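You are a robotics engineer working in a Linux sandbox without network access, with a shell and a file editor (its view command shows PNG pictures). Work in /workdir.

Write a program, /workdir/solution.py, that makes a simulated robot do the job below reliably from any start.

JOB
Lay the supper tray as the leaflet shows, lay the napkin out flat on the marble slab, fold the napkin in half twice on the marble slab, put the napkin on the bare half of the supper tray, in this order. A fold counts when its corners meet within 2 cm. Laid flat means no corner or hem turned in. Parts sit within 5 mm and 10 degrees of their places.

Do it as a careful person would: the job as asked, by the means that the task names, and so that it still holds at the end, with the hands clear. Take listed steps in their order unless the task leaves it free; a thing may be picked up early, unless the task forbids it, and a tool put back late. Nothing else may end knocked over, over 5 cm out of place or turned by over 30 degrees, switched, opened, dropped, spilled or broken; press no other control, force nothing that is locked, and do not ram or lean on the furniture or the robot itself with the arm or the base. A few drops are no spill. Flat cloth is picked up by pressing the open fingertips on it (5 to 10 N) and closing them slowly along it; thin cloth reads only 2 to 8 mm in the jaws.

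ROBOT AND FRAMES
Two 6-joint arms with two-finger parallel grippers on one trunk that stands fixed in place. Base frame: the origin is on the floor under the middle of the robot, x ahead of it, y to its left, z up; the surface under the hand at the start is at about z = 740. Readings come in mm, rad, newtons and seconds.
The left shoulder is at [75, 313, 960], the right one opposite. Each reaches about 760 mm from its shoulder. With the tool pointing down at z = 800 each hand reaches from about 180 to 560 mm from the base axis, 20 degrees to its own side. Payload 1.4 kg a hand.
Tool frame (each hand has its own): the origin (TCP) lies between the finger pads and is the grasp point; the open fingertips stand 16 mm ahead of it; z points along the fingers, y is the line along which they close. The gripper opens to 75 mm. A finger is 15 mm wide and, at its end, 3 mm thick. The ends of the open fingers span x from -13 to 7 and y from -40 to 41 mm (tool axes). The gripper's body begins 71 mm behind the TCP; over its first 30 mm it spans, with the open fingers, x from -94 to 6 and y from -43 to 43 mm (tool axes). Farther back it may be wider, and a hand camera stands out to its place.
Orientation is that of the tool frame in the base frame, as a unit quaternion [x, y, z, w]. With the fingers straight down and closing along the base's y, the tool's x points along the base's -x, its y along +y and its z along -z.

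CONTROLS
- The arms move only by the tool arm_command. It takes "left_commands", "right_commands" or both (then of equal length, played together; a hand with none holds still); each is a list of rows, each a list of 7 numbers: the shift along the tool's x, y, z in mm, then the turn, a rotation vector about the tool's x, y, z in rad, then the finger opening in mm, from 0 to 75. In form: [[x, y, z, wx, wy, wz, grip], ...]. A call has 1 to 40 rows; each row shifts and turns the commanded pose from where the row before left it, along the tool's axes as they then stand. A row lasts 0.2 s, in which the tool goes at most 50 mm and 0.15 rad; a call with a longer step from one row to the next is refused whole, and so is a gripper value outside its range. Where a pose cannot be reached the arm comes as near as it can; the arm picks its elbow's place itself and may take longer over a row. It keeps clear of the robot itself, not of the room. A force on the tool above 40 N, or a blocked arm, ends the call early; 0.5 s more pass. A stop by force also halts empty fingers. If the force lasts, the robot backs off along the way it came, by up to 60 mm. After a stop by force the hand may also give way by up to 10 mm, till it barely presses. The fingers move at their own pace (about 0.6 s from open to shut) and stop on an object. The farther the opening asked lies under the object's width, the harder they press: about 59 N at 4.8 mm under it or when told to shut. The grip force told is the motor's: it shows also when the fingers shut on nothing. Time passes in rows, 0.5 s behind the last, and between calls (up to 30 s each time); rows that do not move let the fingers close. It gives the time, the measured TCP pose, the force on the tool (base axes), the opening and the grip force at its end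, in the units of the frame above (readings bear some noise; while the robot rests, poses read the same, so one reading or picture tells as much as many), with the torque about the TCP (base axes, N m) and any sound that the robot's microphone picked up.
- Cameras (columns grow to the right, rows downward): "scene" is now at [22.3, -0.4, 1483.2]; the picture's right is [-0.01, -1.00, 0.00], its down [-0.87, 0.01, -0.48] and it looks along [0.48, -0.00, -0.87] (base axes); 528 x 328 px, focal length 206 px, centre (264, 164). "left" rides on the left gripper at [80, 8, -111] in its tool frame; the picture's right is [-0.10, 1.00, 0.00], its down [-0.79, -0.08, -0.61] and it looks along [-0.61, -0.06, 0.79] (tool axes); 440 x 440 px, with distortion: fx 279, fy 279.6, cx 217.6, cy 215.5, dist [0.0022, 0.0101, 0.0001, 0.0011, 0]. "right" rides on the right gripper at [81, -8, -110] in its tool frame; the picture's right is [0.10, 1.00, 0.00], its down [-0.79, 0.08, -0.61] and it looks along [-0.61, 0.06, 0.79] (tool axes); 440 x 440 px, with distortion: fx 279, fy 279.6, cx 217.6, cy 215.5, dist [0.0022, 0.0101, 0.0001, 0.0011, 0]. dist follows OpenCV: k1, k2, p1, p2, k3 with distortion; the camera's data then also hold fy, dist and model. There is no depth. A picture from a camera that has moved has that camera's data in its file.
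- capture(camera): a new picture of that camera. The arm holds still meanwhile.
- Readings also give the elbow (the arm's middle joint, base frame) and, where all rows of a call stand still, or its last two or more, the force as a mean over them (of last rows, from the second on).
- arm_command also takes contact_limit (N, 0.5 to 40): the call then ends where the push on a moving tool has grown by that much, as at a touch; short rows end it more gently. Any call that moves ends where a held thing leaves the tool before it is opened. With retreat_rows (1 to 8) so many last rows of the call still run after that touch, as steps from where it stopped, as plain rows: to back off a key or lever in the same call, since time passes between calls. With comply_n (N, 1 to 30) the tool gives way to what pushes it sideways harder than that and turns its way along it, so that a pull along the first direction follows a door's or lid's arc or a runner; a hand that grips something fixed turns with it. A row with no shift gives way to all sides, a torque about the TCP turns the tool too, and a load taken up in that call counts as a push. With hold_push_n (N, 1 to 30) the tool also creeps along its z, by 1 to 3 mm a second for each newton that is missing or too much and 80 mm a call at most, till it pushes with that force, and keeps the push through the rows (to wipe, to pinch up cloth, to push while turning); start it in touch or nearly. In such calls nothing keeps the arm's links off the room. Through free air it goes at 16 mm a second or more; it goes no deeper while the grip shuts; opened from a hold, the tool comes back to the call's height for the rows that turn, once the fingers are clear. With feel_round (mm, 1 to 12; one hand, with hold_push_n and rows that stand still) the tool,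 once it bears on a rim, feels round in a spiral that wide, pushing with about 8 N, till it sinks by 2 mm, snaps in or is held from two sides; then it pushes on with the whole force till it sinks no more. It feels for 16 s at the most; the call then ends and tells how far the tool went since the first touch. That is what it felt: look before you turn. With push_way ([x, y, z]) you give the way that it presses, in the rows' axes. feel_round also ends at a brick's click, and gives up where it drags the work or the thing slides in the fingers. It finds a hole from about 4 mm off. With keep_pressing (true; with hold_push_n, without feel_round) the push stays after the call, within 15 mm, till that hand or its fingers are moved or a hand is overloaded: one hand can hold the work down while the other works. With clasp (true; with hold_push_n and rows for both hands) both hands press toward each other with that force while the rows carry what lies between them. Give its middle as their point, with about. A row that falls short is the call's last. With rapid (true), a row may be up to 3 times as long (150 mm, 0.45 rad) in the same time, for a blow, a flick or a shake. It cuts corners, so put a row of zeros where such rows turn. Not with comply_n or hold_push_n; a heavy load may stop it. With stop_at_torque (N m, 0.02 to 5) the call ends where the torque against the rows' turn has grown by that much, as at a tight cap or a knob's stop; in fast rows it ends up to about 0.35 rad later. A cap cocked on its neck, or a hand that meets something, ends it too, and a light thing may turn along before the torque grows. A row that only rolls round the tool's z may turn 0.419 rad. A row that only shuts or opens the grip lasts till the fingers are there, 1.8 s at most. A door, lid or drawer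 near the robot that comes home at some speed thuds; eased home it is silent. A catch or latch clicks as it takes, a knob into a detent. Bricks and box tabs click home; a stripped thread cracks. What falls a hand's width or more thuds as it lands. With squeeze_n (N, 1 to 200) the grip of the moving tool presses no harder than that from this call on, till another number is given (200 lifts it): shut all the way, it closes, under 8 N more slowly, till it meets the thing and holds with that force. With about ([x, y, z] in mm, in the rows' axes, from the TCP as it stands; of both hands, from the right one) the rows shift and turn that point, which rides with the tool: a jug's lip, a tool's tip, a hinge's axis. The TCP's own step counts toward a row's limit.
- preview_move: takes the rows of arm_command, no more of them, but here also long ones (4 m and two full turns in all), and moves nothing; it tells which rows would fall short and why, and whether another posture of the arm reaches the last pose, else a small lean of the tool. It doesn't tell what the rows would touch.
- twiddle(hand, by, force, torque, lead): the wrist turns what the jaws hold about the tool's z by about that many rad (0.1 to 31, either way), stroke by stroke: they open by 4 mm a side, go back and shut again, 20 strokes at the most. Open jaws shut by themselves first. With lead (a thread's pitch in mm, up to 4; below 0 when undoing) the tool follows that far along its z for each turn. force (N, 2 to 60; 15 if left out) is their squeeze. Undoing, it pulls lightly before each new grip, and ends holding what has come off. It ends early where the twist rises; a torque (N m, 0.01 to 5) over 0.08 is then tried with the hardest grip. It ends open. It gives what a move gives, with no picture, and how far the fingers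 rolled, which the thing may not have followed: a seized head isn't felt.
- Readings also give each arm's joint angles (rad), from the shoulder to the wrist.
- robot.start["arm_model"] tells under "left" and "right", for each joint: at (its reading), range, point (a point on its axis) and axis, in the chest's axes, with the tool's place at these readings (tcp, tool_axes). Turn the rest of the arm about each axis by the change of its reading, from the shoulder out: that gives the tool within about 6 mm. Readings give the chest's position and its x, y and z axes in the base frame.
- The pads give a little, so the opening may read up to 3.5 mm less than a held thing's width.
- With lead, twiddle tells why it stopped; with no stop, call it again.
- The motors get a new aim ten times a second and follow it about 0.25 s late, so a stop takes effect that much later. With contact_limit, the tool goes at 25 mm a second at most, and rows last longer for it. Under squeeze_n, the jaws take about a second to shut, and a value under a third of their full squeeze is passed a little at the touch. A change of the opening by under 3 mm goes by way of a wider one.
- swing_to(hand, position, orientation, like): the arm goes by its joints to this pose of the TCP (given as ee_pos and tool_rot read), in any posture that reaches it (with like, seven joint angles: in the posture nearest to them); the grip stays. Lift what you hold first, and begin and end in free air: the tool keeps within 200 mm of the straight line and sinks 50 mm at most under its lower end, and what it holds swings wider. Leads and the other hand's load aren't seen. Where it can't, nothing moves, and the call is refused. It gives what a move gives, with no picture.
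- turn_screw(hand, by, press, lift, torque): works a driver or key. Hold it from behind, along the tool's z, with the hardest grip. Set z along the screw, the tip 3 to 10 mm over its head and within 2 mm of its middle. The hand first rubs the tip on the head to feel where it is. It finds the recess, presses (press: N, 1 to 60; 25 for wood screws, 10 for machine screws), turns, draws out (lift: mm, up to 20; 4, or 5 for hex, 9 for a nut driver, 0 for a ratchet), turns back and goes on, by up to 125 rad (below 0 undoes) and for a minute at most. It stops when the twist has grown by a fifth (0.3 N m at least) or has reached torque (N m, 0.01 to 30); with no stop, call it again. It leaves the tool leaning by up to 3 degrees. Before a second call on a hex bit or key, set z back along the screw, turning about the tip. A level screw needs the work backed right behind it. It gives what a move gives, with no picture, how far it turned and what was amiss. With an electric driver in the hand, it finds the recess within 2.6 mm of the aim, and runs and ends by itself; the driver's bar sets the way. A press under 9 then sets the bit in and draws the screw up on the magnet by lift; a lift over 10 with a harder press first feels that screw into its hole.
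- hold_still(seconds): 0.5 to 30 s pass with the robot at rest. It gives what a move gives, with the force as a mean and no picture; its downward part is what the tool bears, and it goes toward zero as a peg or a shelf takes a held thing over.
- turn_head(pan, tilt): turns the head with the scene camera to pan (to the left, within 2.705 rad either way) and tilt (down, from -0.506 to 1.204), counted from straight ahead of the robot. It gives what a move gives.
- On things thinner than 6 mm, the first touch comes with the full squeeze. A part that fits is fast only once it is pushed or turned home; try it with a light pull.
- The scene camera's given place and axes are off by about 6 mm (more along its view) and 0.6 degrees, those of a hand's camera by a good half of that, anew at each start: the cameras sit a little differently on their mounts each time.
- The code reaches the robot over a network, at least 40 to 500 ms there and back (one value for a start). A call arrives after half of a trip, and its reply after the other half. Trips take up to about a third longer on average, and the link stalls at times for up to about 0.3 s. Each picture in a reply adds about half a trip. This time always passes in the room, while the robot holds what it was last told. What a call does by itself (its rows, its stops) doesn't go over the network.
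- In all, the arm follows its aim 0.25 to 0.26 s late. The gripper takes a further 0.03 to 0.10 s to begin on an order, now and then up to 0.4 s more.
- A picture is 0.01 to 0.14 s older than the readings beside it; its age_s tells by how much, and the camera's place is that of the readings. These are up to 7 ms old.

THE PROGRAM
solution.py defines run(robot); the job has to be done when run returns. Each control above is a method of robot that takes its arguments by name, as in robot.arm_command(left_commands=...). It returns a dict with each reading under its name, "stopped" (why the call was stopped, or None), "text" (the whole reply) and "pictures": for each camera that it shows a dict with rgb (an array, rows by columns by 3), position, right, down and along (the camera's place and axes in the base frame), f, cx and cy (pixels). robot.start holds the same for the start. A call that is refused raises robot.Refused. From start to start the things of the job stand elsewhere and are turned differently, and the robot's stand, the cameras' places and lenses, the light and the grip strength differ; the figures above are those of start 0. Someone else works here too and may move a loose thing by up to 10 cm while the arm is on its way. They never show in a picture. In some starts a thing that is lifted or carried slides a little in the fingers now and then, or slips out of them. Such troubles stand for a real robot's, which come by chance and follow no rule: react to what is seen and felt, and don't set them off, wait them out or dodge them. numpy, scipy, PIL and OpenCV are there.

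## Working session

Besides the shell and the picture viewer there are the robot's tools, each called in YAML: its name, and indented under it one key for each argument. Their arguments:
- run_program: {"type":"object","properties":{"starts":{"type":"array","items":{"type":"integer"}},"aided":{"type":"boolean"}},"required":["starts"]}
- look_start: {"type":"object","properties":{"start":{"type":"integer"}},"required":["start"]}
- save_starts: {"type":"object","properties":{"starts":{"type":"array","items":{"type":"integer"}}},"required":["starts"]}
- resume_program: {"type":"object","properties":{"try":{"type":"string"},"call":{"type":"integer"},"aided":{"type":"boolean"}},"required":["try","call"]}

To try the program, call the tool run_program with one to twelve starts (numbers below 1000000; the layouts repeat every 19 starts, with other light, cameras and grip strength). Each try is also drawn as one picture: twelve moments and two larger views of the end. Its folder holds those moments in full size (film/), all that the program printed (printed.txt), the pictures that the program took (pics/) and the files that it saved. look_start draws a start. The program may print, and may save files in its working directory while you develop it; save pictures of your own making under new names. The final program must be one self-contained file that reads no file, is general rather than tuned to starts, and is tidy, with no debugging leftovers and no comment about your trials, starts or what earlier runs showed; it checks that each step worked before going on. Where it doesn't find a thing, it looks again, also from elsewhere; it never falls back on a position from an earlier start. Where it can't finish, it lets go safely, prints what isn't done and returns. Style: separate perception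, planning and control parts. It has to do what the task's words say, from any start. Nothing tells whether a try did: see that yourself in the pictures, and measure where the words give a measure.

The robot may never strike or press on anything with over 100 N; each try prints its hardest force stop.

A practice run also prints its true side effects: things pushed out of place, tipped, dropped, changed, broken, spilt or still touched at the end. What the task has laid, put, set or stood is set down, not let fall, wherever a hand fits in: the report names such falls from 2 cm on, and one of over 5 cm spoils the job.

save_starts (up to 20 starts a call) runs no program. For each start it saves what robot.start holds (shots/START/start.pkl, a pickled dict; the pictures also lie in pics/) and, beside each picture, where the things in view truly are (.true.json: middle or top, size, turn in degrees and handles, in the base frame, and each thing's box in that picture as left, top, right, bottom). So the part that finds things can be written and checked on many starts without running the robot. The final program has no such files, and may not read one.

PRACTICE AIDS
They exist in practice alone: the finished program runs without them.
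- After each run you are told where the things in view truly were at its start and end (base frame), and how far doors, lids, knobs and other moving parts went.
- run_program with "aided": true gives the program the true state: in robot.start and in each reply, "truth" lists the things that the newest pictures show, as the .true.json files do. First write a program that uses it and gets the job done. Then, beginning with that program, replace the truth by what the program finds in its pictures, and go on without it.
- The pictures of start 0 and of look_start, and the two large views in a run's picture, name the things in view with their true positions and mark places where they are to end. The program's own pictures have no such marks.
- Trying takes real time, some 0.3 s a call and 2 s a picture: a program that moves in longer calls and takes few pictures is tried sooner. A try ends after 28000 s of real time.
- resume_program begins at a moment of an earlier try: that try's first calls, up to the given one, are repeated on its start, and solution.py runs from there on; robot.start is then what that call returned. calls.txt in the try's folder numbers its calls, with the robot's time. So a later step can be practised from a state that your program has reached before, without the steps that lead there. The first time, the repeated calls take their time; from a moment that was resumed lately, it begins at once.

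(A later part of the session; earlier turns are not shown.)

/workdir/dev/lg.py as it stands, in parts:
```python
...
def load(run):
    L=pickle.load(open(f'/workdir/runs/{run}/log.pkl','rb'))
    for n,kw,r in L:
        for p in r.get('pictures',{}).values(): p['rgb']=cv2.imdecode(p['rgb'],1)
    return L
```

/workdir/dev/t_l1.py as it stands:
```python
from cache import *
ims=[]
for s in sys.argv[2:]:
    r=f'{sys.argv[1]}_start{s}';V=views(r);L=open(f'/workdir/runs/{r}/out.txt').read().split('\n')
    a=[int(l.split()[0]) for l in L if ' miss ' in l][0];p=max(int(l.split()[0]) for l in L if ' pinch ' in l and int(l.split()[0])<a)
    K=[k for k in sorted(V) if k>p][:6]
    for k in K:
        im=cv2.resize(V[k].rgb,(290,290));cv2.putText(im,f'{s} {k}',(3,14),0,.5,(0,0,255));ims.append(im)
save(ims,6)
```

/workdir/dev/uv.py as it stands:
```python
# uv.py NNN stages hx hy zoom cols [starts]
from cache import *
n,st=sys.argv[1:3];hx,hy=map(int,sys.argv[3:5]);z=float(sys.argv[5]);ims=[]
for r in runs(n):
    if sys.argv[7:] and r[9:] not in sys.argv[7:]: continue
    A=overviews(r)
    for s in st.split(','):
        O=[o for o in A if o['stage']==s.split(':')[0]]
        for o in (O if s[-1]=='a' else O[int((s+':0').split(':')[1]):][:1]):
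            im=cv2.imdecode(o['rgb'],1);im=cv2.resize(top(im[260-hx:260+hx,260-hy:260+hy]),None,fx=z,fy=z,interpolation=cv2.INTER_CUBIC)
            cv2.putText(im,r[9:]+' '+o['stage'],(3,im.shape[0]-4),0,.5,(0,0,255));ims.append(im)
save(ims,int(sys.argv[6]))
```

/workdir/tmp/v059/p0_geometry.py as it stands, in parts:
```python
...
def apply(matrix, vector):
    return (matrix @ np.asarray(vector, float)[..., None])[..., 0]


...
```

View /workdir/runs/059_start827/film.png

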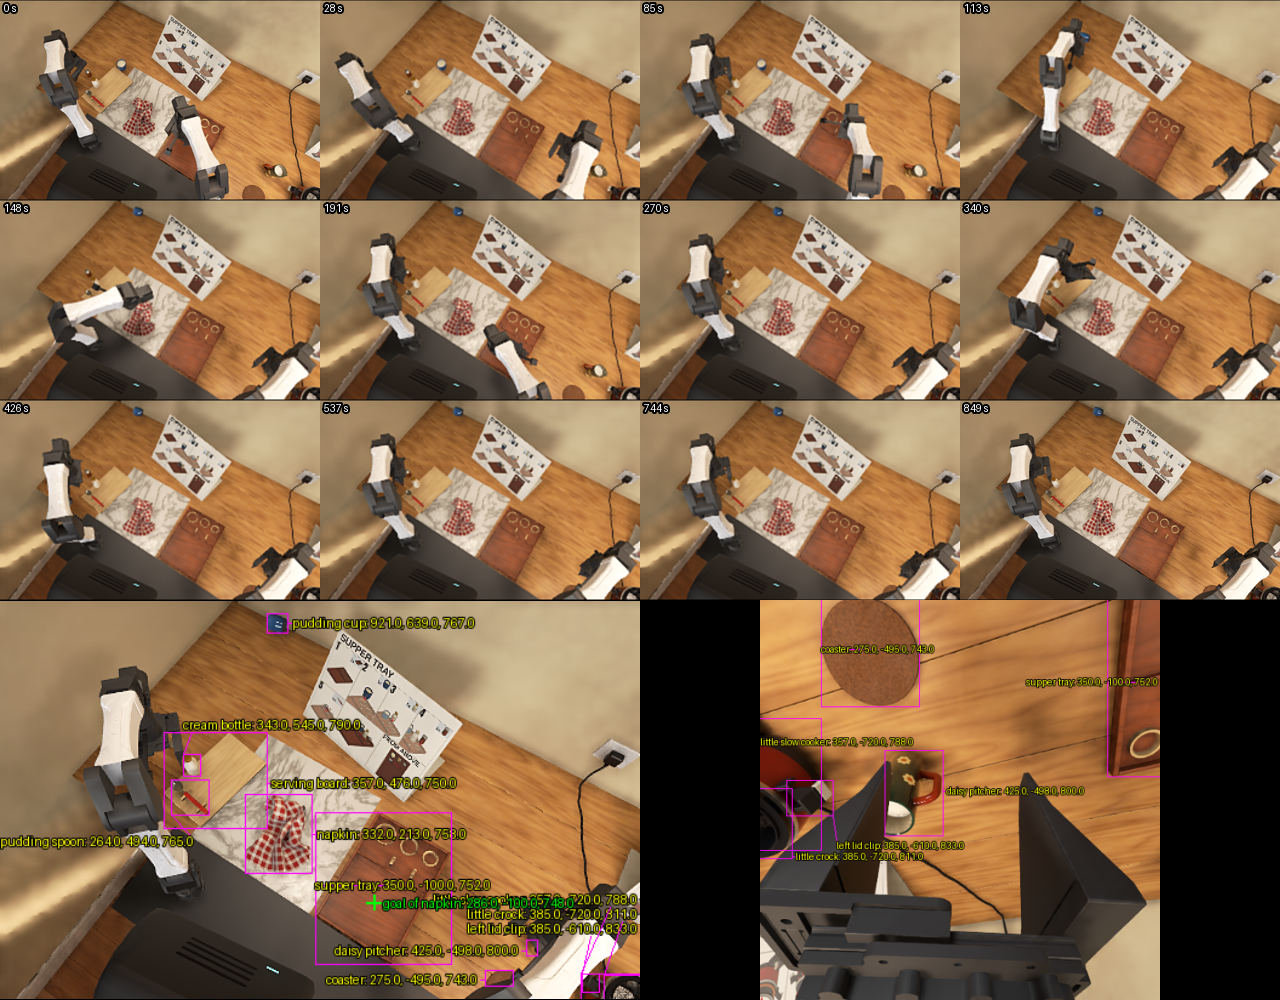

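View /workdir/runs/059_start832/film.png

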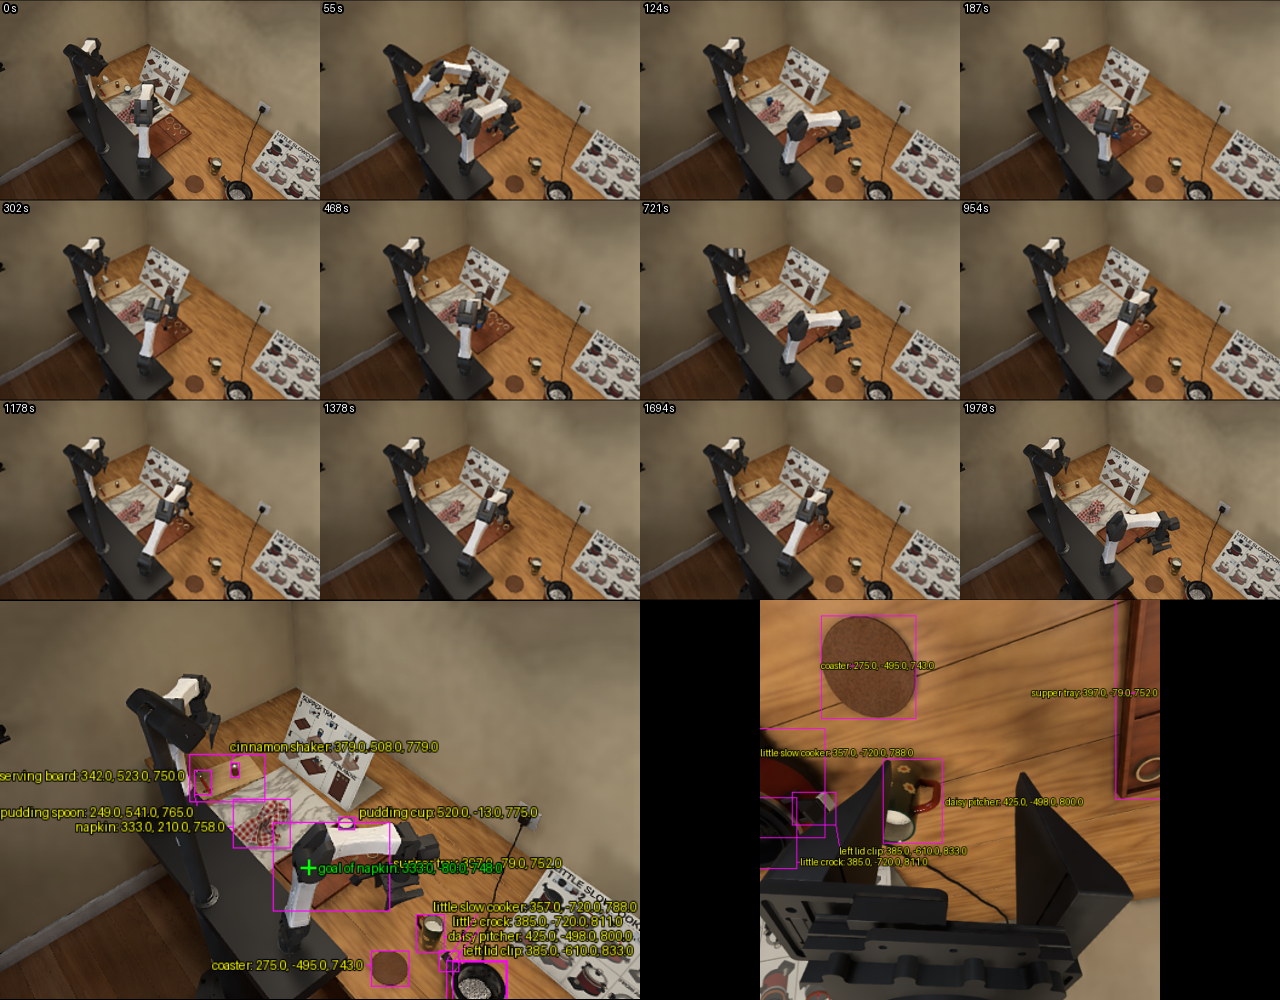

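```bash
cd /workdir && cat dev/p6_control.py; cat > dev/t_x1.py <<'E'
import pickle,sys,numpy as np
np.set_printoptions(precision=1,suppress=True,linewidth=200)
L=pickle.load(open(f'/workdir/runs/{sys.argv[1]}/log.pkl','rb'))
L=[l for l in L if not l[0].startswith('note')]
a,b=int(sys.argv[2]),int(sys.argv[3]);s=sys.argv[4]
for k in range(a,b+1):
    n,kw,r=L[k]
    rows=kw.get(s+'_commands')
    print(k,n,round(r.get('time_s',0),1),len(rows) if rows else '',np.sum(rows,0)[:3] if rows else '',rows[-1][6] if rows else '',r.get(s+'_ee_pos'),r.get(s+'_opening'),r.get(s+'_grasp_force'),r.get(s+'_wrist_force'),r.get('stopped') or '',[x for x in kw if 'commands' not in x and x!='camera'])
E
python3 dev/t_x1.py 059_start827 49 59 left; python3 dev/t_x1.py 059_start832 50 57 left; python3 dev/t_x1.py 059_start832 114 147 right
```

```text
# ======================================================================================
# Control: one arm
# ======================================================================================

class Arm:
    """Moves one arm along paths of motor angles, making up for the joints' friction."""

    STIFFNESS = np.array([80.0, 80, 80, 12, 10, 10])    # N m per rad

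    def __init__(self, robot, side):
        self.robot, self.side, self.model = robot, side, ArmModel(robot.start, side)
        self.wear = np.ones(6)      # this arm's friction as a share of the usual one
        self.q, self.lag, self.sense = self.model.kin.at, np.zeros(6), np.zeros(6)
        self.commanded, self.grip, self.load, self.weight = None, 75.0, None, 0.0
        self.read(robot.start)
        self.aim = self.q

    def read(self, reply, path=()):
        for q in [*path, np.array(reply[f"{self.side}_joint angles"])[JOINTS]]:
            self.lag, self.q = np.clip(self.lag + q - self.q, -ArmModel.BACKLASH, ArmModel.BACKLASH), q
        self.opening = reply[f"{self.side}_opening"]
        self.force = np.array(reply.get(f"{self.side}_mean force", reply[f"{self.side}_wrist_force"]))
        self.stopped = reply.get("stopped")

    def pose(self):
        return self.model.pose(self.q - self.lag)

    def tips(self):
        """Where the fingertips are meant to be."""
        place, axes = self.model.pose(self.aim)
        return place + axes @ TIPS

    def holds(self):
        return self.grip == 0 and self.opening > 0.95

    def miss(self):
        return self.pose()[0] - self.model.pose(self.aim)[0]

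    def axes(self):
        return self.model.pose(self.aim)[1]

    def line(self, offset, step):
        place, axes = self.model.pose(self.aim)
        return straight_path(self.model, self.aim, [(place + offset, axes)], step)

    def trailing(self, q):
        """How far each joint trails its command by friction, and how far it sags; both grow with the reach."""
        place, axes, points, joint_axes = self.model.kin.chain(q)
        links = np.diff([*points[1:4], place + axes @ [-35, 0, -110]], axis=0)
        levers = np.r_[1, links @ way(self.model.kin.bearing(points[3])) / 300]
        friction = [0.45, levers @ [0.78, 1.06, 0.46, 0.77], levers @ [0.44, 0, 0.76, 0.4], 1.24, 1.17, 0.98]
        sag = np.radians([0, levers @ [0.3, 0.2, -0.16, -0.42], 0.2, 0, 0, 0])
        sag += np.cross(joint_axes, (place - points) / 1000) @ (-self.weight * UP) / self.STIFFNESS
        return self.wear * np.radians(np.maximum(friction, 0.4)), sag

    def pressing(self, path, force):
        """Commands under which the fingertips slide along a path and press down with that force."""
        commands, moved = [], np.zeros(6)
        for before, q in zip([path[0], *path], path):
            place, axes, points, joint_axes = self.model.chain(q)
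            bend = np.cross(joint_axes, (place + axes @ TIPS - points) / 1000) @ (-force * UP) / self.STIFFNESS
            friction, moved = self.trailing(q)[0], np.clip(moved + (q - before) / 0.006, -2, 2)
            sense = np.clip(np.clip(2 * bend / friction, -1, 1) * [0, 1, 1, 1, 1, 0] + moved, -1, 1)
            commands.append(q + bend + 0.75 * sense * friction)
        return commands

    def look(self):
        picture = self.robot.capture(camera=self.side)["pictures"][self.side]
        return View(picture, self.model, self.q - self.lag, self.opening)

    def sync(self):
        """Sets the commanded pose, which is unknown at the start and after a stop, to the measured one."""
        kin = self.model.kin
        self.aim = np.clip(self.q, kin.low, kin.high)
        place, axes = self.commanded = kin.pose(self.aim)
        try:
            self.read(self.robot.swing_to(hand=self.side, position=place.tolist(),
                                          orientation=Rotation.from_matrix(axes).as_quat().tolist(),
                                          like=np.insert(self.aim, 2, 0.0).tolist()))
            return True
        except self.robot.Refused:
            return False

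    def rows(self, commands, grips):
        rows = []
        for q, grip in zip(commands, grips):
            (start, start_axes), (end, end_axes) = self.commanded, self.model.kin.pose(q)
            spin = turn_vector(start_axes.T @ end_axes)
            count = int(max(np.linalg.norm(end - start) / 49, np.linalg.norm(spin) / 0.147)) + 1
            for step in range(count):
                shift = (start_axes @ turn(spin * step / count)).T @ (end - start) / count
                rows.append([*shift.tolist(), *(spin / count).tolist(), float(grip)])
            self.commanded = end, end_axes
        return rows

    def leading(self, path):
        """Commands for a path: each joint's command leads by its friction, and rests at the end."""
        commands, self.sense = [], np.zeros(6)
        for before, q in zip([self.q - self.lag, *path], path):
            self.sense = np.clip(self.sense + (q - before) / 0.003, -1, 1)
            friction, sag = self.trailing(q)
            commands.append(q - sag + self.sense * (0.92 * friction + ArmModel.BACKLASH))
        return commands + [commands[-1], path[-1] - sag]

    def learn(self):
        """After a move through free air: what the joints fell short by tells of their friction."""
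        short = self.sense * (self.aim - self.q + self.lag) / self.trailing(self.q)[0] - 0.08 * np.abs(self.sense)
        self.wear = np.clip(self.wear + 0.06 * np.clip(short, -0.3, 0.3), 0.6, 1.5)

    def send(self, commands, grips=None, **options):
        return drive({self: commands}, grips, lead=False, **options)

    def set_grip(self, openings):
        """Moves the fingers through these openings while the arm stands still."""
        self.grip = float(openings[-1])
        self.read(self.robot.arm_command(**{f"{self.side}_commands": [[0.0] * 6 + [float(o)] for o in openings]}))
        if self.stopped:
            self.commanded, self.aim = None, self.q

    def follow(self, path, grips=None, **options):
        return drive({self: path}, grips, **options)

    def settle(self, tolerance=1.2, tries=4):
        """Nudges the joints until the hand is at its aim."""
        self.nudge(lambda q: self.aim if norm(self.miss()) > tolerance else None, tries)

    def steer(self, point, goal):
        """Nudges the wrist alone until a point, given in the tool's axes, is right above the goal."""
        def wanted(q):
            place, axes, points, joint_axes = self.model.chain(q)
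            place = place + axes @ point
            turns = np.linalg.solve(np.cross(joint_axes, place - points)[3:5, :2].T, (goal - place)[:2])
            return q + np.r_[0, 0, 0, np.clip(turns, -0.04, 0.04), 0] if norm((goal - place)[:2]) > 0.7 else None

        self.nudge(wanted, 5)
        self.aim = self.q - self.lag

    def nudge(self, wanted, tries):
        """Gives the joints short pushes toward wanted(q), harder ones where they stick, until that is None."""
        lead, (friction, sag), aim = np.full(6, 0.85), self.trailing(self.aim), self.aim
        for _ in range(tries):
            before, goal = self.q, wanted(self.q - self.lag)
            if goal is None:
                break
            miss = goal - self.q + self.lag
            side = np.sign(miss) * (np.abs(miss) > [0.0012, 0.0012, 0.0015, 0.0015, 0.002, 0.008])
            self.send([goal - sag + side * (lead * friction + ArmModel.BACKLASH)] * 2 + [goal - sag])
            self.aim, left = aim, (goal - self.q + self.lag) * side
            lead = np.clip(lead + np.where(np.abs(self.q - before) < 0.0012, 0.17 * np.abs(side), left / friction), 0.3, 2)


def drive(paths, grips=None, lead=True, **options):
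    """Plays equally long paths on one arm or both; tells whether they ran to their end."""
    rows, known = {}, {}
    for arm, path in paths.items():
        known[arm] = arm.commanded is not None or arm.sync()
        commands = np.clip(arm.leading(path) if lead else path, arm.model.kin.low, arm.model.kin.high)
        openings = np.atleast_1d(arm.grip if grips is None else grips)
        rows[arm] = arm.rows(commands, np.pad(openings, (0, len(commands) - len(openings)), "edge"))
        arm.grip, arm.aim = float(openings[-1]), path[-1]
    length = max(map(len, rows.values()))
    for arm in rows:
        rows[arm] += [[0.0] * 6 + [arm.grip]] * (length - len(rows[arm]))
    done = True
    for first in range(0, length, 40):
        reply = arm.robot.arm_command(**{f"{a.side}_commands": rows[a][first:first + 40] for a in rows}, **options)
        for arm, path in paths.items():
            arm.read(reply, path[:-1] if lead else ())
            if reply["stopped"] or "hand out of reach" in reply["text"]:
                arm.aim, known[arm], done = arm.q, False, False
        if not done:
            break
    for arm in paths:
        if not known[arm]:
            arm.commanded = None
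    return done
49 capture 0    None None None None  []
50 arm_command 103.7 10 [17.6  1.7 67.2] 75.0 [518.6, 493.8, 781.3] 75.0 0.2 [-0.1, -0.3, 0.0]  []
51 arm_command 104.9 3 [ 0.2  0.  -0.1] 75.0 [519.8, 494.3, 781.4] 75.0 0.1 [1.1, -0.3, -1.2]  []
52 arm_command 106.2 3 [ 0.9  0.1 -0.9] 75.0 [518.5, 494.1, 778.7] 75.0 0.0 [-2.6, -1.9, -0.2]  []
53 arm_command 107.5 3 [ 0.1  0.1 -0.1] 75.0 [518.7, 492.4, 778.9] 75.0 0.1 [-2.0, -0.9, -1.0]  []
54 arm_command 110.1 7 [0. 0. 0.] 0.0 [518.8, 492.3, 779.0] 55.1 55.4 [-1.0, 0.2, 0.6]  []
55 arm_command 113.2 10 [-26.7  -1.6 -73.3] 0.0 [525.5, 493.2, 859.1] 0.0 40.2 [0.1, -0.4, -0.4] stopped in row 10 (left hand): the held thing left the tool; the commanded pose is now the measured one []
56 arm_command 114.9 4 [0. 0. 0.] 12.0 [525.5, 493.2, 859.1] 12.4 0.1 [-0.1, -0.9, -0.5]  []
57 swing_to 115.7    [525.5, 493.2, 859.1] 12.4 0.1 [-0.5, -0.2, 0.2]  ['hand', 'position', 'orientation', 'like']
58 arm_command 118.6 11 [ 197.5  148.4 -155.2] 12.0 [255.0, 496.3, 977.9] 12.4 0.1 [-1.5, 0.1, -0.8]  []
59 arm_command 121.6    [255.2, 496.4, 978.0] 12.4 0.0 [-2.2, -1.9, -0.5]  []
50 arm_command 99.8 10 [-3.   1.4 69.6] 75.0 [411.1, 407.9, 786.4] 74.6 0.0 [1.3, 0.2, -0.4]  []
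51 arm_command 101.0 3 [-0. -0. -0.] 75.0 [413.6, 408.5, 786.5] 74.6 0.1 [1.0, -0.6, -0.4]  []
52 arm_command 103.5 7 [0. 0. 0.] 0.0 [413.4, 408.3, 786.5] 55.0 57.5 [0.2, -0.2, -0.8]  []
53 arm_command 106.7 10 [  6.4   5.8 -74.6] 0.0 [413.2, 412.0, 862.0] 0.0 45.0 [0.7, 0.7, -0.3] stopped in row 10 (left hand): the held thing left the tool; the commanded pose is now the measured one []
54 arm_command 108.3 4 [0. 0. 0.] 12.0 [413.2, 412.2, 861.9] 12.5 0.0 [-0.8, -0.2, 0.0]  []
55 swing_to 109.1    [412.9, 413.2, 862.1] 12.5 0.0 [-0.2, -0.2, -0.3]  ['hand', 'position', 'orientation', 'like']
56 arm_command 114.2 22 [ 173.7   -0.6 -124.6] 12.0 [255.2, 502.0, 978.0] 12.5 0.0 [0.0, -1.4, -0.4]  []
57 arm_command 117.3    [255.2, 502.0, 978.1] 12.5 0.0 [-0.2, -0.7, 0.1]  []
114 capture 0    None None None None  []
115 arm_command 244.1 10 [10.2  1.1 68.7] 75.0 [279.1, -37.0, 788.5] 74.6 0.0 [-0.1, -0.3, 0.2]  []
116 arm_command 245.3 3 [ 0.2  0.  -0.1] 75.0 [279.2, -36.4, 788.5] 74.6 0.0 [0.3, 0.9, -0.2]  []
117 arm_command 246.6 3 [ 0.3  0.1 -0.2] 75.0 [277.2, -36.2, 787.1] 74.6 0.1 [-0.6, 0.1, -0.1]  []
118 arm_command 247.8 3 [ 0.  -0.2 -0.2] 75.0 [275.4, -38.8, 785.7] 74.6 0.0 [-0.9, -1.2, -1.0]  []
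119 arm_command 250.3 7 [0. 0. 0.] 0.0 [275.6, -38.5, 785.8] 55.0 57.3 [-1.0, -1.1, 0.2]  []
120 arm_command 253.0 10 [-14.3  -1.3 -72.4] 0.0 [282.6, -38.6, 854.2] 54.5 58.7 [1.4, 0.6, -2.5]  []
121 capture 0    None None None None  []
122 arm_command 257.1 16 [-104.8 -126.1   26.7] 0.0 [466.3, -50.6, 862.3] 54.5 58.6 [1.4, 0.2, -2.9]  []
123 capture 0    None None None None  []
124 arm_command 259.6 8 [29.8  6.5 25.8] 0.0 [464.0, -42.9, 826.6] 54.5 59.1 [2.0, 1.0, -1.6]  []
125 capture 0    None None None None  []
126 arm_command 262.1 7 [13.6 -3.5  9.2] 0.0 [464.6, -41.7, 813.1] 54.5 58.7 [0.9, 0.5, 0.1]  []
127 capture 0    None None None None  []
128 arm_command 263.6 3 [-0.3 -1.6  2.1] 0.0 [465.3, -42.2, 812.9] 54.5 58.5 [-3.1, -1.1, -1.1]  []
129 arm_command 264.8 3 [ 0.2 -0.8 -0.3] 0.0 [465.3, -42.6, 813.1] 54.5 58.7 [-2.9, -1.7, -1.4]  []
130 arm_command 266.0 3 [-0.8 -0.5 -1.3] 0.0 [465.1, -43.1, 813.3] 54.5 59.2 [-4.0, -1.4, -0.8]  []
131 arm_command 267.2 3 [-0.8 -0.5 -1.4] 0.0 [465.2, -43.8, 813.3] 54.5 58.6 [-3.7, -1.7, -1.8]  []
132 arm_command 268.4 3 [-0.6 -0.7 -1.3] 0.0 [464.6, -44.0, 813.6] 54.5 58.6 [-4.6, -1.3, -1.6]  []
133 arm_command 270.7 8 [ 7.7 -3.5 12. ] 0.0 [474.4, -39.3, 811.9] 54.5 59.4 [-8.0, -3.2, 4.6]  []
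134 capture 0    None None None None  []
135 arm_command 273.0 7 [-10.4   0.5 -13.6] 0.0 [474.0, -41.5, 813.6] 54.5 58.8 [-1.1, 0.7, -1.6]  []
136 arm_command 274.6 5 [1.3 3.9 3.9] 0.0 [474.0, -38.8, 812.9] 54.5 58.3 [0.0, 0.7, -0.3]  []
137 capture 0    None None None None  []
138 arm_command 276.1 3 [ 0.5 -1.6  0.3] 0.0 [473.8, -39.8, 812.9] 54.5 58.8 [-5.6, -1.1, -1.2]  []
139 arm_command 277.4 3 [-0.9 -0.6 -0.6] 0.0 [473.7, -40.8, 813.3] 54.5 58.7 [-4.4, -2.6, -1.2]  []
140 arm_command 278.6 3 [-1.2 -0.7 -1.3] 0.0 [472.8, -42.3, 813.7] 54.5 58.2 [-4.7, -2.0, -1.8]  []
141 arm_command 279.9 3 [-1.4 -0.7 -1.5] 0.0 [473.4, -42.5, 814.5] 54.5 58.8 [-4.8, -2.2, -2.0]  []
142 arm_command 281.1 3 [-1.  -0.7 -1.4] 0.0 [472.0, -44.0, 814.0] 54.5 58.5 [-4.4, -1.5, -2.5]  []
143 arm_command 283.3 8 [ 9.6 -3.6 12.2] 0.0 [479.9, -38.3, 812.5] 54.5 58.7 [-7.7, -2.3, 5.0]  []
144 capture 0    None None None None  []
145 arm_command 285.6 7 [-10.    0.4 -14.1] 0.0 [480.2, -40.3, 815.0] 54.5 59.2 [-0.4, 0.4, -1.5]  []
146 arm_command 287.5 6 [1.5 7.2 3. ] 0.0 [478.7, -36.3, 813.0] 54.5 58.7 [-0.1, 2.3, 0.2]  []
147 capture 0    None None None None  []
```

```bash
cd /workdir && grep -v " down $" runs/059_start832/out.txt | awk 'NR>62' | grep -v "seat  " | head -70 | cut -c1-170; cat > dev/t_x2.py <<'E'
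import pickle,sys,numpy as np,cv2
L=pickle.load(open(f'/workdir/runs/{sys.argv[1]}/log.pkl','rb'))
L=[l for l in L if not l[0].startswith('note')]
ims=[]
for k in map(int,sys.argv[2:]):
    while L[k][0]!='capture':k-=1
    im=cv2.imdecode(list(L[k][2]['pictures'].values())[0]['rgb'],1)[:,:,::-1].copy()
    cv2.putText(im,str(k),(5,25),0,.9,(0,255,0),2);ims.append(cv2.resize(im,(330,330),interpolation=cv2.INTER_AREA))
while len(ims)%4: ims.append(ims[0]*0)
cv2.imwrite('/workdir/tmp/a.png',np.vstack([np.hstack(ims[i:i+4]) for i in range(0,len(ims),4)]))
E
python3 dev/t_x2.py 059_start832 114 121 123 127 134 204 258 265
```

```text
278 seat SLID  q 0.52 [ 8.1  0.  10.4] -25.0
339 held   [ 7.8  0.  10.6] -25.0
341 held   [ 7.5  0.1 10.9] -25.0
344 TROUBLE the cup doesn't go into its holder [None, None]
353 found cup 0.57 
353 PLAN cup left 75.0 True [515.1  -8.1 773.1] [ 0. -0.  1.] [-0.4 -0.  -0.9]
355 hover 0.5 
357 shut 55.0 [-0.2 -0.6  0.8]
359 held   [ 1.8 -0.3 11.8] -22.0
378 found cup 0.51 
378 seated? cup  [ 0.  0. 57.]
383 found bottle 0.51 
383 PLAN bottle left 60 False [349.1 -59.4 767. ] [ 0.7 -0.7  0. ] [-0.1 -0.  -1. ]
385 hover 0.5 
388 shut 36.5 [-0.1 -0.1 -0.1]
390 held   [-1.   0.1  7.2] -57.0
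392 held   [-1.  -0.1  7.2] -57.0
394 held   [-1.1 -0.   7.2] -57.0
402 found bottle 0.53 
402 PLAN bottle right 60 False [354.4 -62.6 788. ] [0. 0. 1.] [ 0.6 -0.  -0.8]
404 hover 0.59 
409 shut 36.5 [10.  -0.6  4.5]
411 held   [-7.8 -0.1  7.4] -46.0
413 held   [-4.7 -0.1  9.6] -46.0
415 held   [-4.6 -0.   9.4] -46.0
422 found bottle 0.46 
422 PLAN bottle right 60 True [521.3 -87.6 787.3] [ 0. -0.  1.] [-0.3 -0.  -1. ]
424 hover 0.41 
429 shut 36.7 [8.5 0.3 2.8]
431 held   [ 6.2 -0.   0.5] -16.0
518 held   [ 6.2 -0.   0.6] -16.0
520 held   [ 6.1 -0.   0.5] -16.0
523 TROUBLE the bottle doesn't go into its holder [None, None]
531 found bottle 0.42 
531 PLAN bottle right 60 True [520.7 -81.2 786.6] [ 0. -0.  1.] [-0.3 -0.  -1. ]
533 hover 0.42 
538 shut 36.5 [ 4.3 -3.2  0.5]
540 held   [-1.1 -0.1  0.4] -15.0
563 seat SLID  q 0.54 [-0.6 -0.1  3.5] -15.0
627 held   [-0.7  0.   3.6] -15.0
629 held   [-0.7  0.   3.6] -15.0
632 TROUBLE the bottle doesn't go into its holder [None, None]
640 found bottle 0.45 
640 PLAN bottle right 60 True [520.9 -82.1 786.1] [ 0. -0.  1.] [-0.3 -0.  -1. ]
642 hover 0.42 
647 shut 36.5 [ 6.1 -0.1  1.1]
649 held   [ 2.6 -0.1 -0. ] -16.0
653 seat SLID  q 0.54 [ 2.8 -0.   4.4] -16.0
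672 seat SLID  q 0.54 [4.2 0.1 8.2] -17.0
736 held   [4.2 0.  8.1] -17.0
738 held   [4.3 0.1 8.2] -17.0
741 TROUBLE the bottle doesn't go into its holder [None, None]
749 found bottle 0.4 
749 PLAN bottle right 60 True [520.7 -80.8 787. ] [ 0. -0.  1.] [-0.3 -0.  -1. ]
751 hover 0.43 
756 shut 36.5 [ 2.4 -1.6 -0.6]
758 held   [-2.5 -0.1 -0.6] -15.0
845 held   [-2.4 -0.1 -0.6] -15.0
847 held   [-2.3 -0.  -0.7] -15.0
850 TROUBLE the bottle doesn't go into its holder [None, None]
858 found bottle 0.46 
858 PLAN bottle right 60 True [520.2 -81.2 788.3] [ 0. -0.  1.] [-0.3 -0.  -1. ]
860 hover 0.43 
865 shut 36.7 [7.  0.3 4.4]
867 held   [ 4.8 -0.   2.6] -16.0
954 held   [4.7 0.  2.7] -16.0
956 held   [5.  0.1 2.7] -16.0
959 TROUBLE the bottle doesn't go into its holder [None, None]
967 found bottle 0.4 
967 PLAN bottle right 60 True [521.3 -81.6 786.8] [ 0. -0.  1.] [-0.3 -0.  -1. ]
```

View /workdir/tmp/a.png

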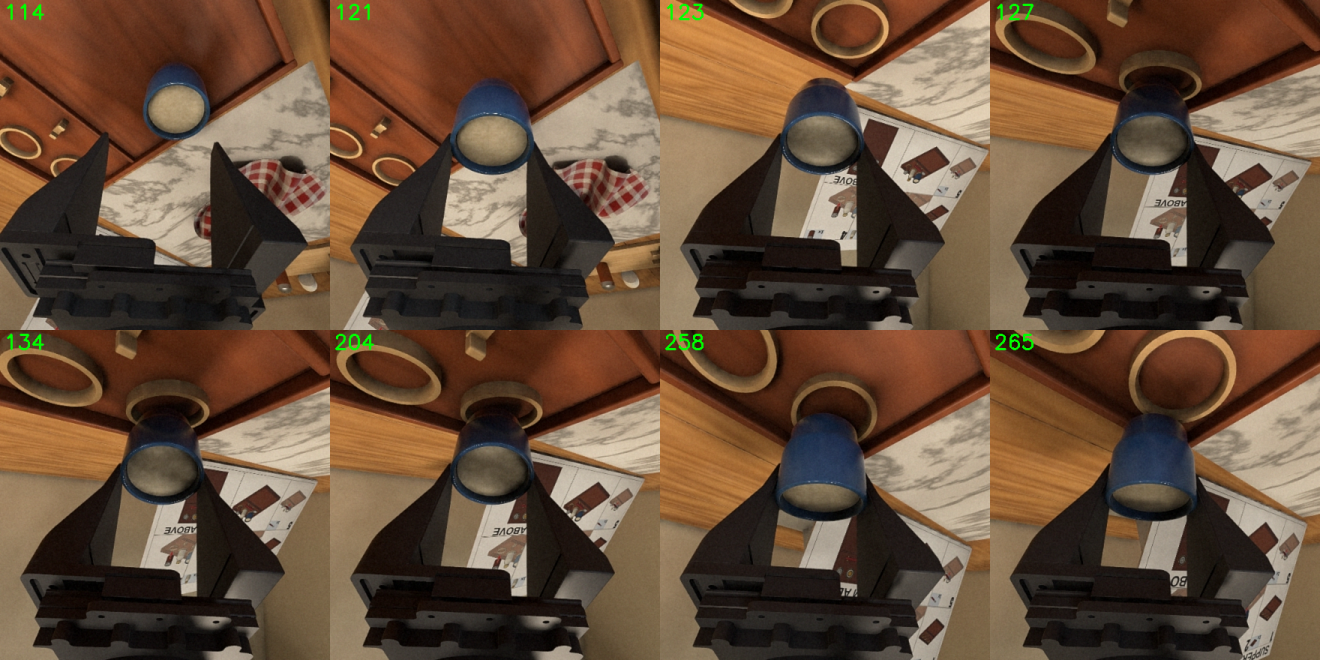

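```bash
cd /workdir && python3 - <<'E'
import pickle,numpy as np
for run in ('059_start832','059_start834','059_start831'):
    L=[l for l in pickle.load(open(f'/workdir/runs/{run}/log.pkl','rb')) if not l[0].startswith('note')]
    o=[];last=None
    for k,(n,kw,r) in enumerate(L[:520]):
        if r.get('stopped'): o.append(f'{k} STOP '+r['stopped'][:70])
        p=r.get('right_ee_pos')
        if p and p[1]<-400 and 'right_commands' in kw: o.append((k,[round(x) for x in p]))
    print(run,o[:12])
E
python3 dev/uv.py 059 fold1:a 105 175 1.25 4
```

```text
059_start832 [(43, [327, -401, 976]), '53 STOP stopped in row 10 (left hand): the held thing left the tool; the comma', (61, [327, -402, 974]), (218, [329, -402, 974]), (349, [327, -402, 976]), (379, [328, -402, 974])]
059_start834 [(43, [318, -401, 976]), (121, [322, -400, 974]), (220, [317, -400, 976]), '228 STOP stopped in row 12 (left hand): the held thing left the tool; the comma', (263, [317, -402, 975]), (319, [315, -401, 977]), (351, [317, -401, 975]), (419, [317, -403, 974]), (440, [316, -400, 975]), (462, [317, -402, 977]), (495, [314, -402, 976])]
059_start831 [(43, [323, -405, 975]), (143, [324, -408, 976]), (174, [321, -407, 975]), (249, [323, -406, 976]), (288, [319, -405, 974]), (314, [318, -405, 974]), (396, [320, -407, 975]), (417, [320, -405, 974]), (426, [321, -406, 974]), (448, [320, -406, 972]), (481, [321, -406, 973])]
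```

View /workdir/tmp/a.png

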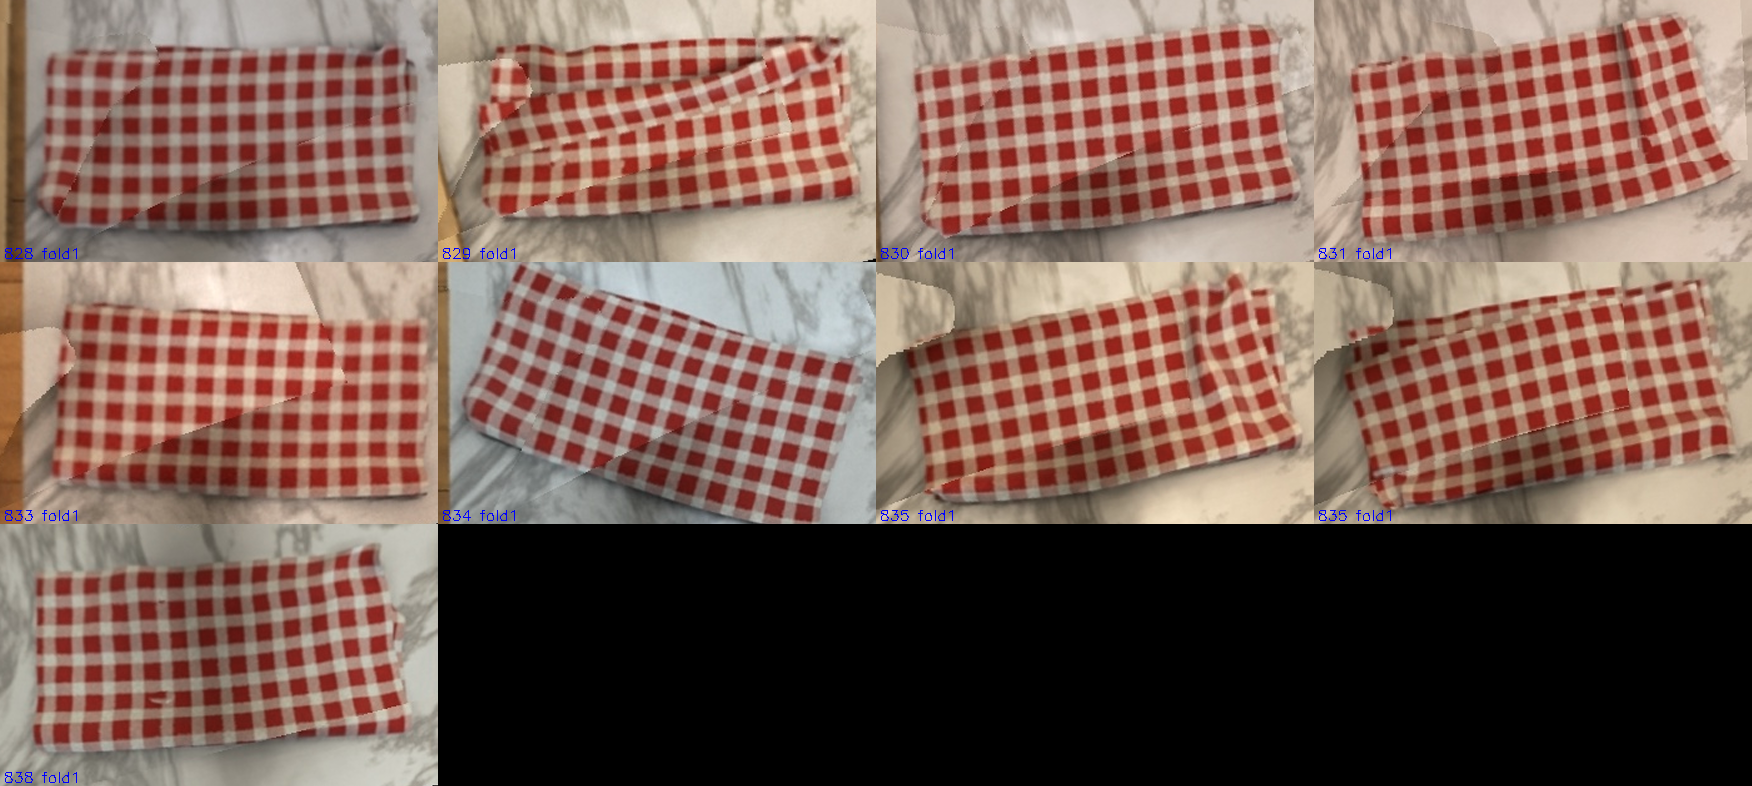

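```bash
cd /workdir && python3 - <<'E'
import pickle,numpy as np
from scipy.spatial.transform import Rotation as R
np.set_printoptions(precision=1,suppress=True)
for run in ('059_start832','059_start834'):
  L=[l for l in pickle.load(open(f'/workdir/runs/{run}/log.pkl','rb')) if not l[0].startswith('note')]
  for reset in (0,1):
    p=None;res={0:[],1:[]};st=0
    for k,(n,kw,r) in enumerate(L[:460]):
        if n=='swing_to' and kw['hand']=='right': p,A=np.array(kw['position']),R.from_quat(kw['orientation'])
        for row in kw.get('right_commands',[]): p=p+A.apply(row[:3]);A=A*R.from_rotvec(row[3:6])
        if r.get('stopped'):
            st=1
            if reset: p,A=np.array(r['right_ee_pos']),R.from_quat(r['right_tool_rot'])
        if 'right_commands' in kw and r['right_ee_pos'][1]>-150 and r['right_ee_pos'][2]>830: res[st].append(r['right_ee_pos']-p)
    print(run,'reset',reset,[(len(v),np.mean(v,0)) for v in res.values()])
E
python3 dev/t_l1.py 059 829 838 835 | tail -3; sed -n '/def evenness/,/def shortfall/p' dev/p3_napkin.py; grep -n "def " dev/p3_napkin.py
```

```text
059_start832 reset 0 [(7, array([-2.3, -0.3, -2.2])), (72, array([ 6.7, -3.7, -2.3]))]
059_start832 reset 1 [(7, array([-2.3, -0.3, -2.2])), (72, array([-2.6,  1. ,  1. ]))]
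059_start834 reset 0 [(20, array([-1.9, -0.8, -2.8])), (12, array([-4.1,  2.3, -6.5]))]
059_start834 reset 1 [(20, array([-1.9, -0.8, -2.8])), (12, array([-0.3,  3.1, -3.9]))]
    def evenness(self, corner, *distances):
        """How plainly the checks show on the way in from a corner: about 0.45 where the cloth is smooth."""
        frame = self.frame()
        ways = unit(frame[[(corner + 1) % 4, corner - 1]] - frame[corner])
        patch = Grid([-24, -24], [24, 24]).points(0).reshape(-1, 3)
        shades = sample(self.pattern, self.grid.pixel(frame[corner] + np.outer(distances, unit(ways.sum(0)))[:, None] + patch))
        shades = unit(shades - shades.mean(1, keepdims=True)) / len(patch) ** 0.5
        return np.abs(shades @ np.exp(2j * np.pi * patch @ self.weave.ways.T / CHECK_PITCH ** 2)).min()

    def misshape(self, times):
        """How far the sides are from those of a napkin folded so many times."""
        return np.abs(self.sides() - np.tile([NAPKIN_SIDE / 2, NAPKIN_SIDE / times], 2) - 2).max()

    def is_even(self, *corners):
        return min(self.evenness(corner, 65, 85) for corner in corners) > 0.2

    def shortfall(self, toward, flat):
14:    def __init__(self, views, middle, tray, reach=260):
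34:    def cover(self, views, red, points, step):
44:    def box(self):
47:    def edge(self, start, end, low, high):
57:    def frame(self):
63:    def hem_point(self, corner, toward, distance):
73:    def counterparts(self, corner, toward, distance):
80:    def dents(self):
86:    def sides(self):
90:    def is_spread(self):
93:    def evenness(self, corner, *distances):
102:    def misshape(self, times):
106:    def is_even(self, *corners):
109:    def shortfall(self, toward, flat):
119:    def still_lies(self, view, corner):
125:    def glimpse(self, view, ahead, spin, shift):
135:    def misfit(self, places, shades, pivot, tried):
143:    def motion(self, views, ahead, spin, shift, reach=11):
156:    def overshoot(self, view, corner, forward, side, margins):
182:    def __init__(self, grid, red, frame):
203:    def hems(self, grid, soft, axis):
209:    def margins(self, corner):
212:    def is_whole(self):
215:    def number(self, point):
218:    def place(self, number):
225:    def hem_point(self, corner, toward, distance):
231:def redness_at(view, points):
237:def first_row(cloth, seen):
244:def stripes(places, shades, angle):
252:def cloth_shade(redness):
257:def cloth_looks(redness, cover, step):
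262:def crossing(first, first_way, second, second_way):
267:def widest_four(hull):
```

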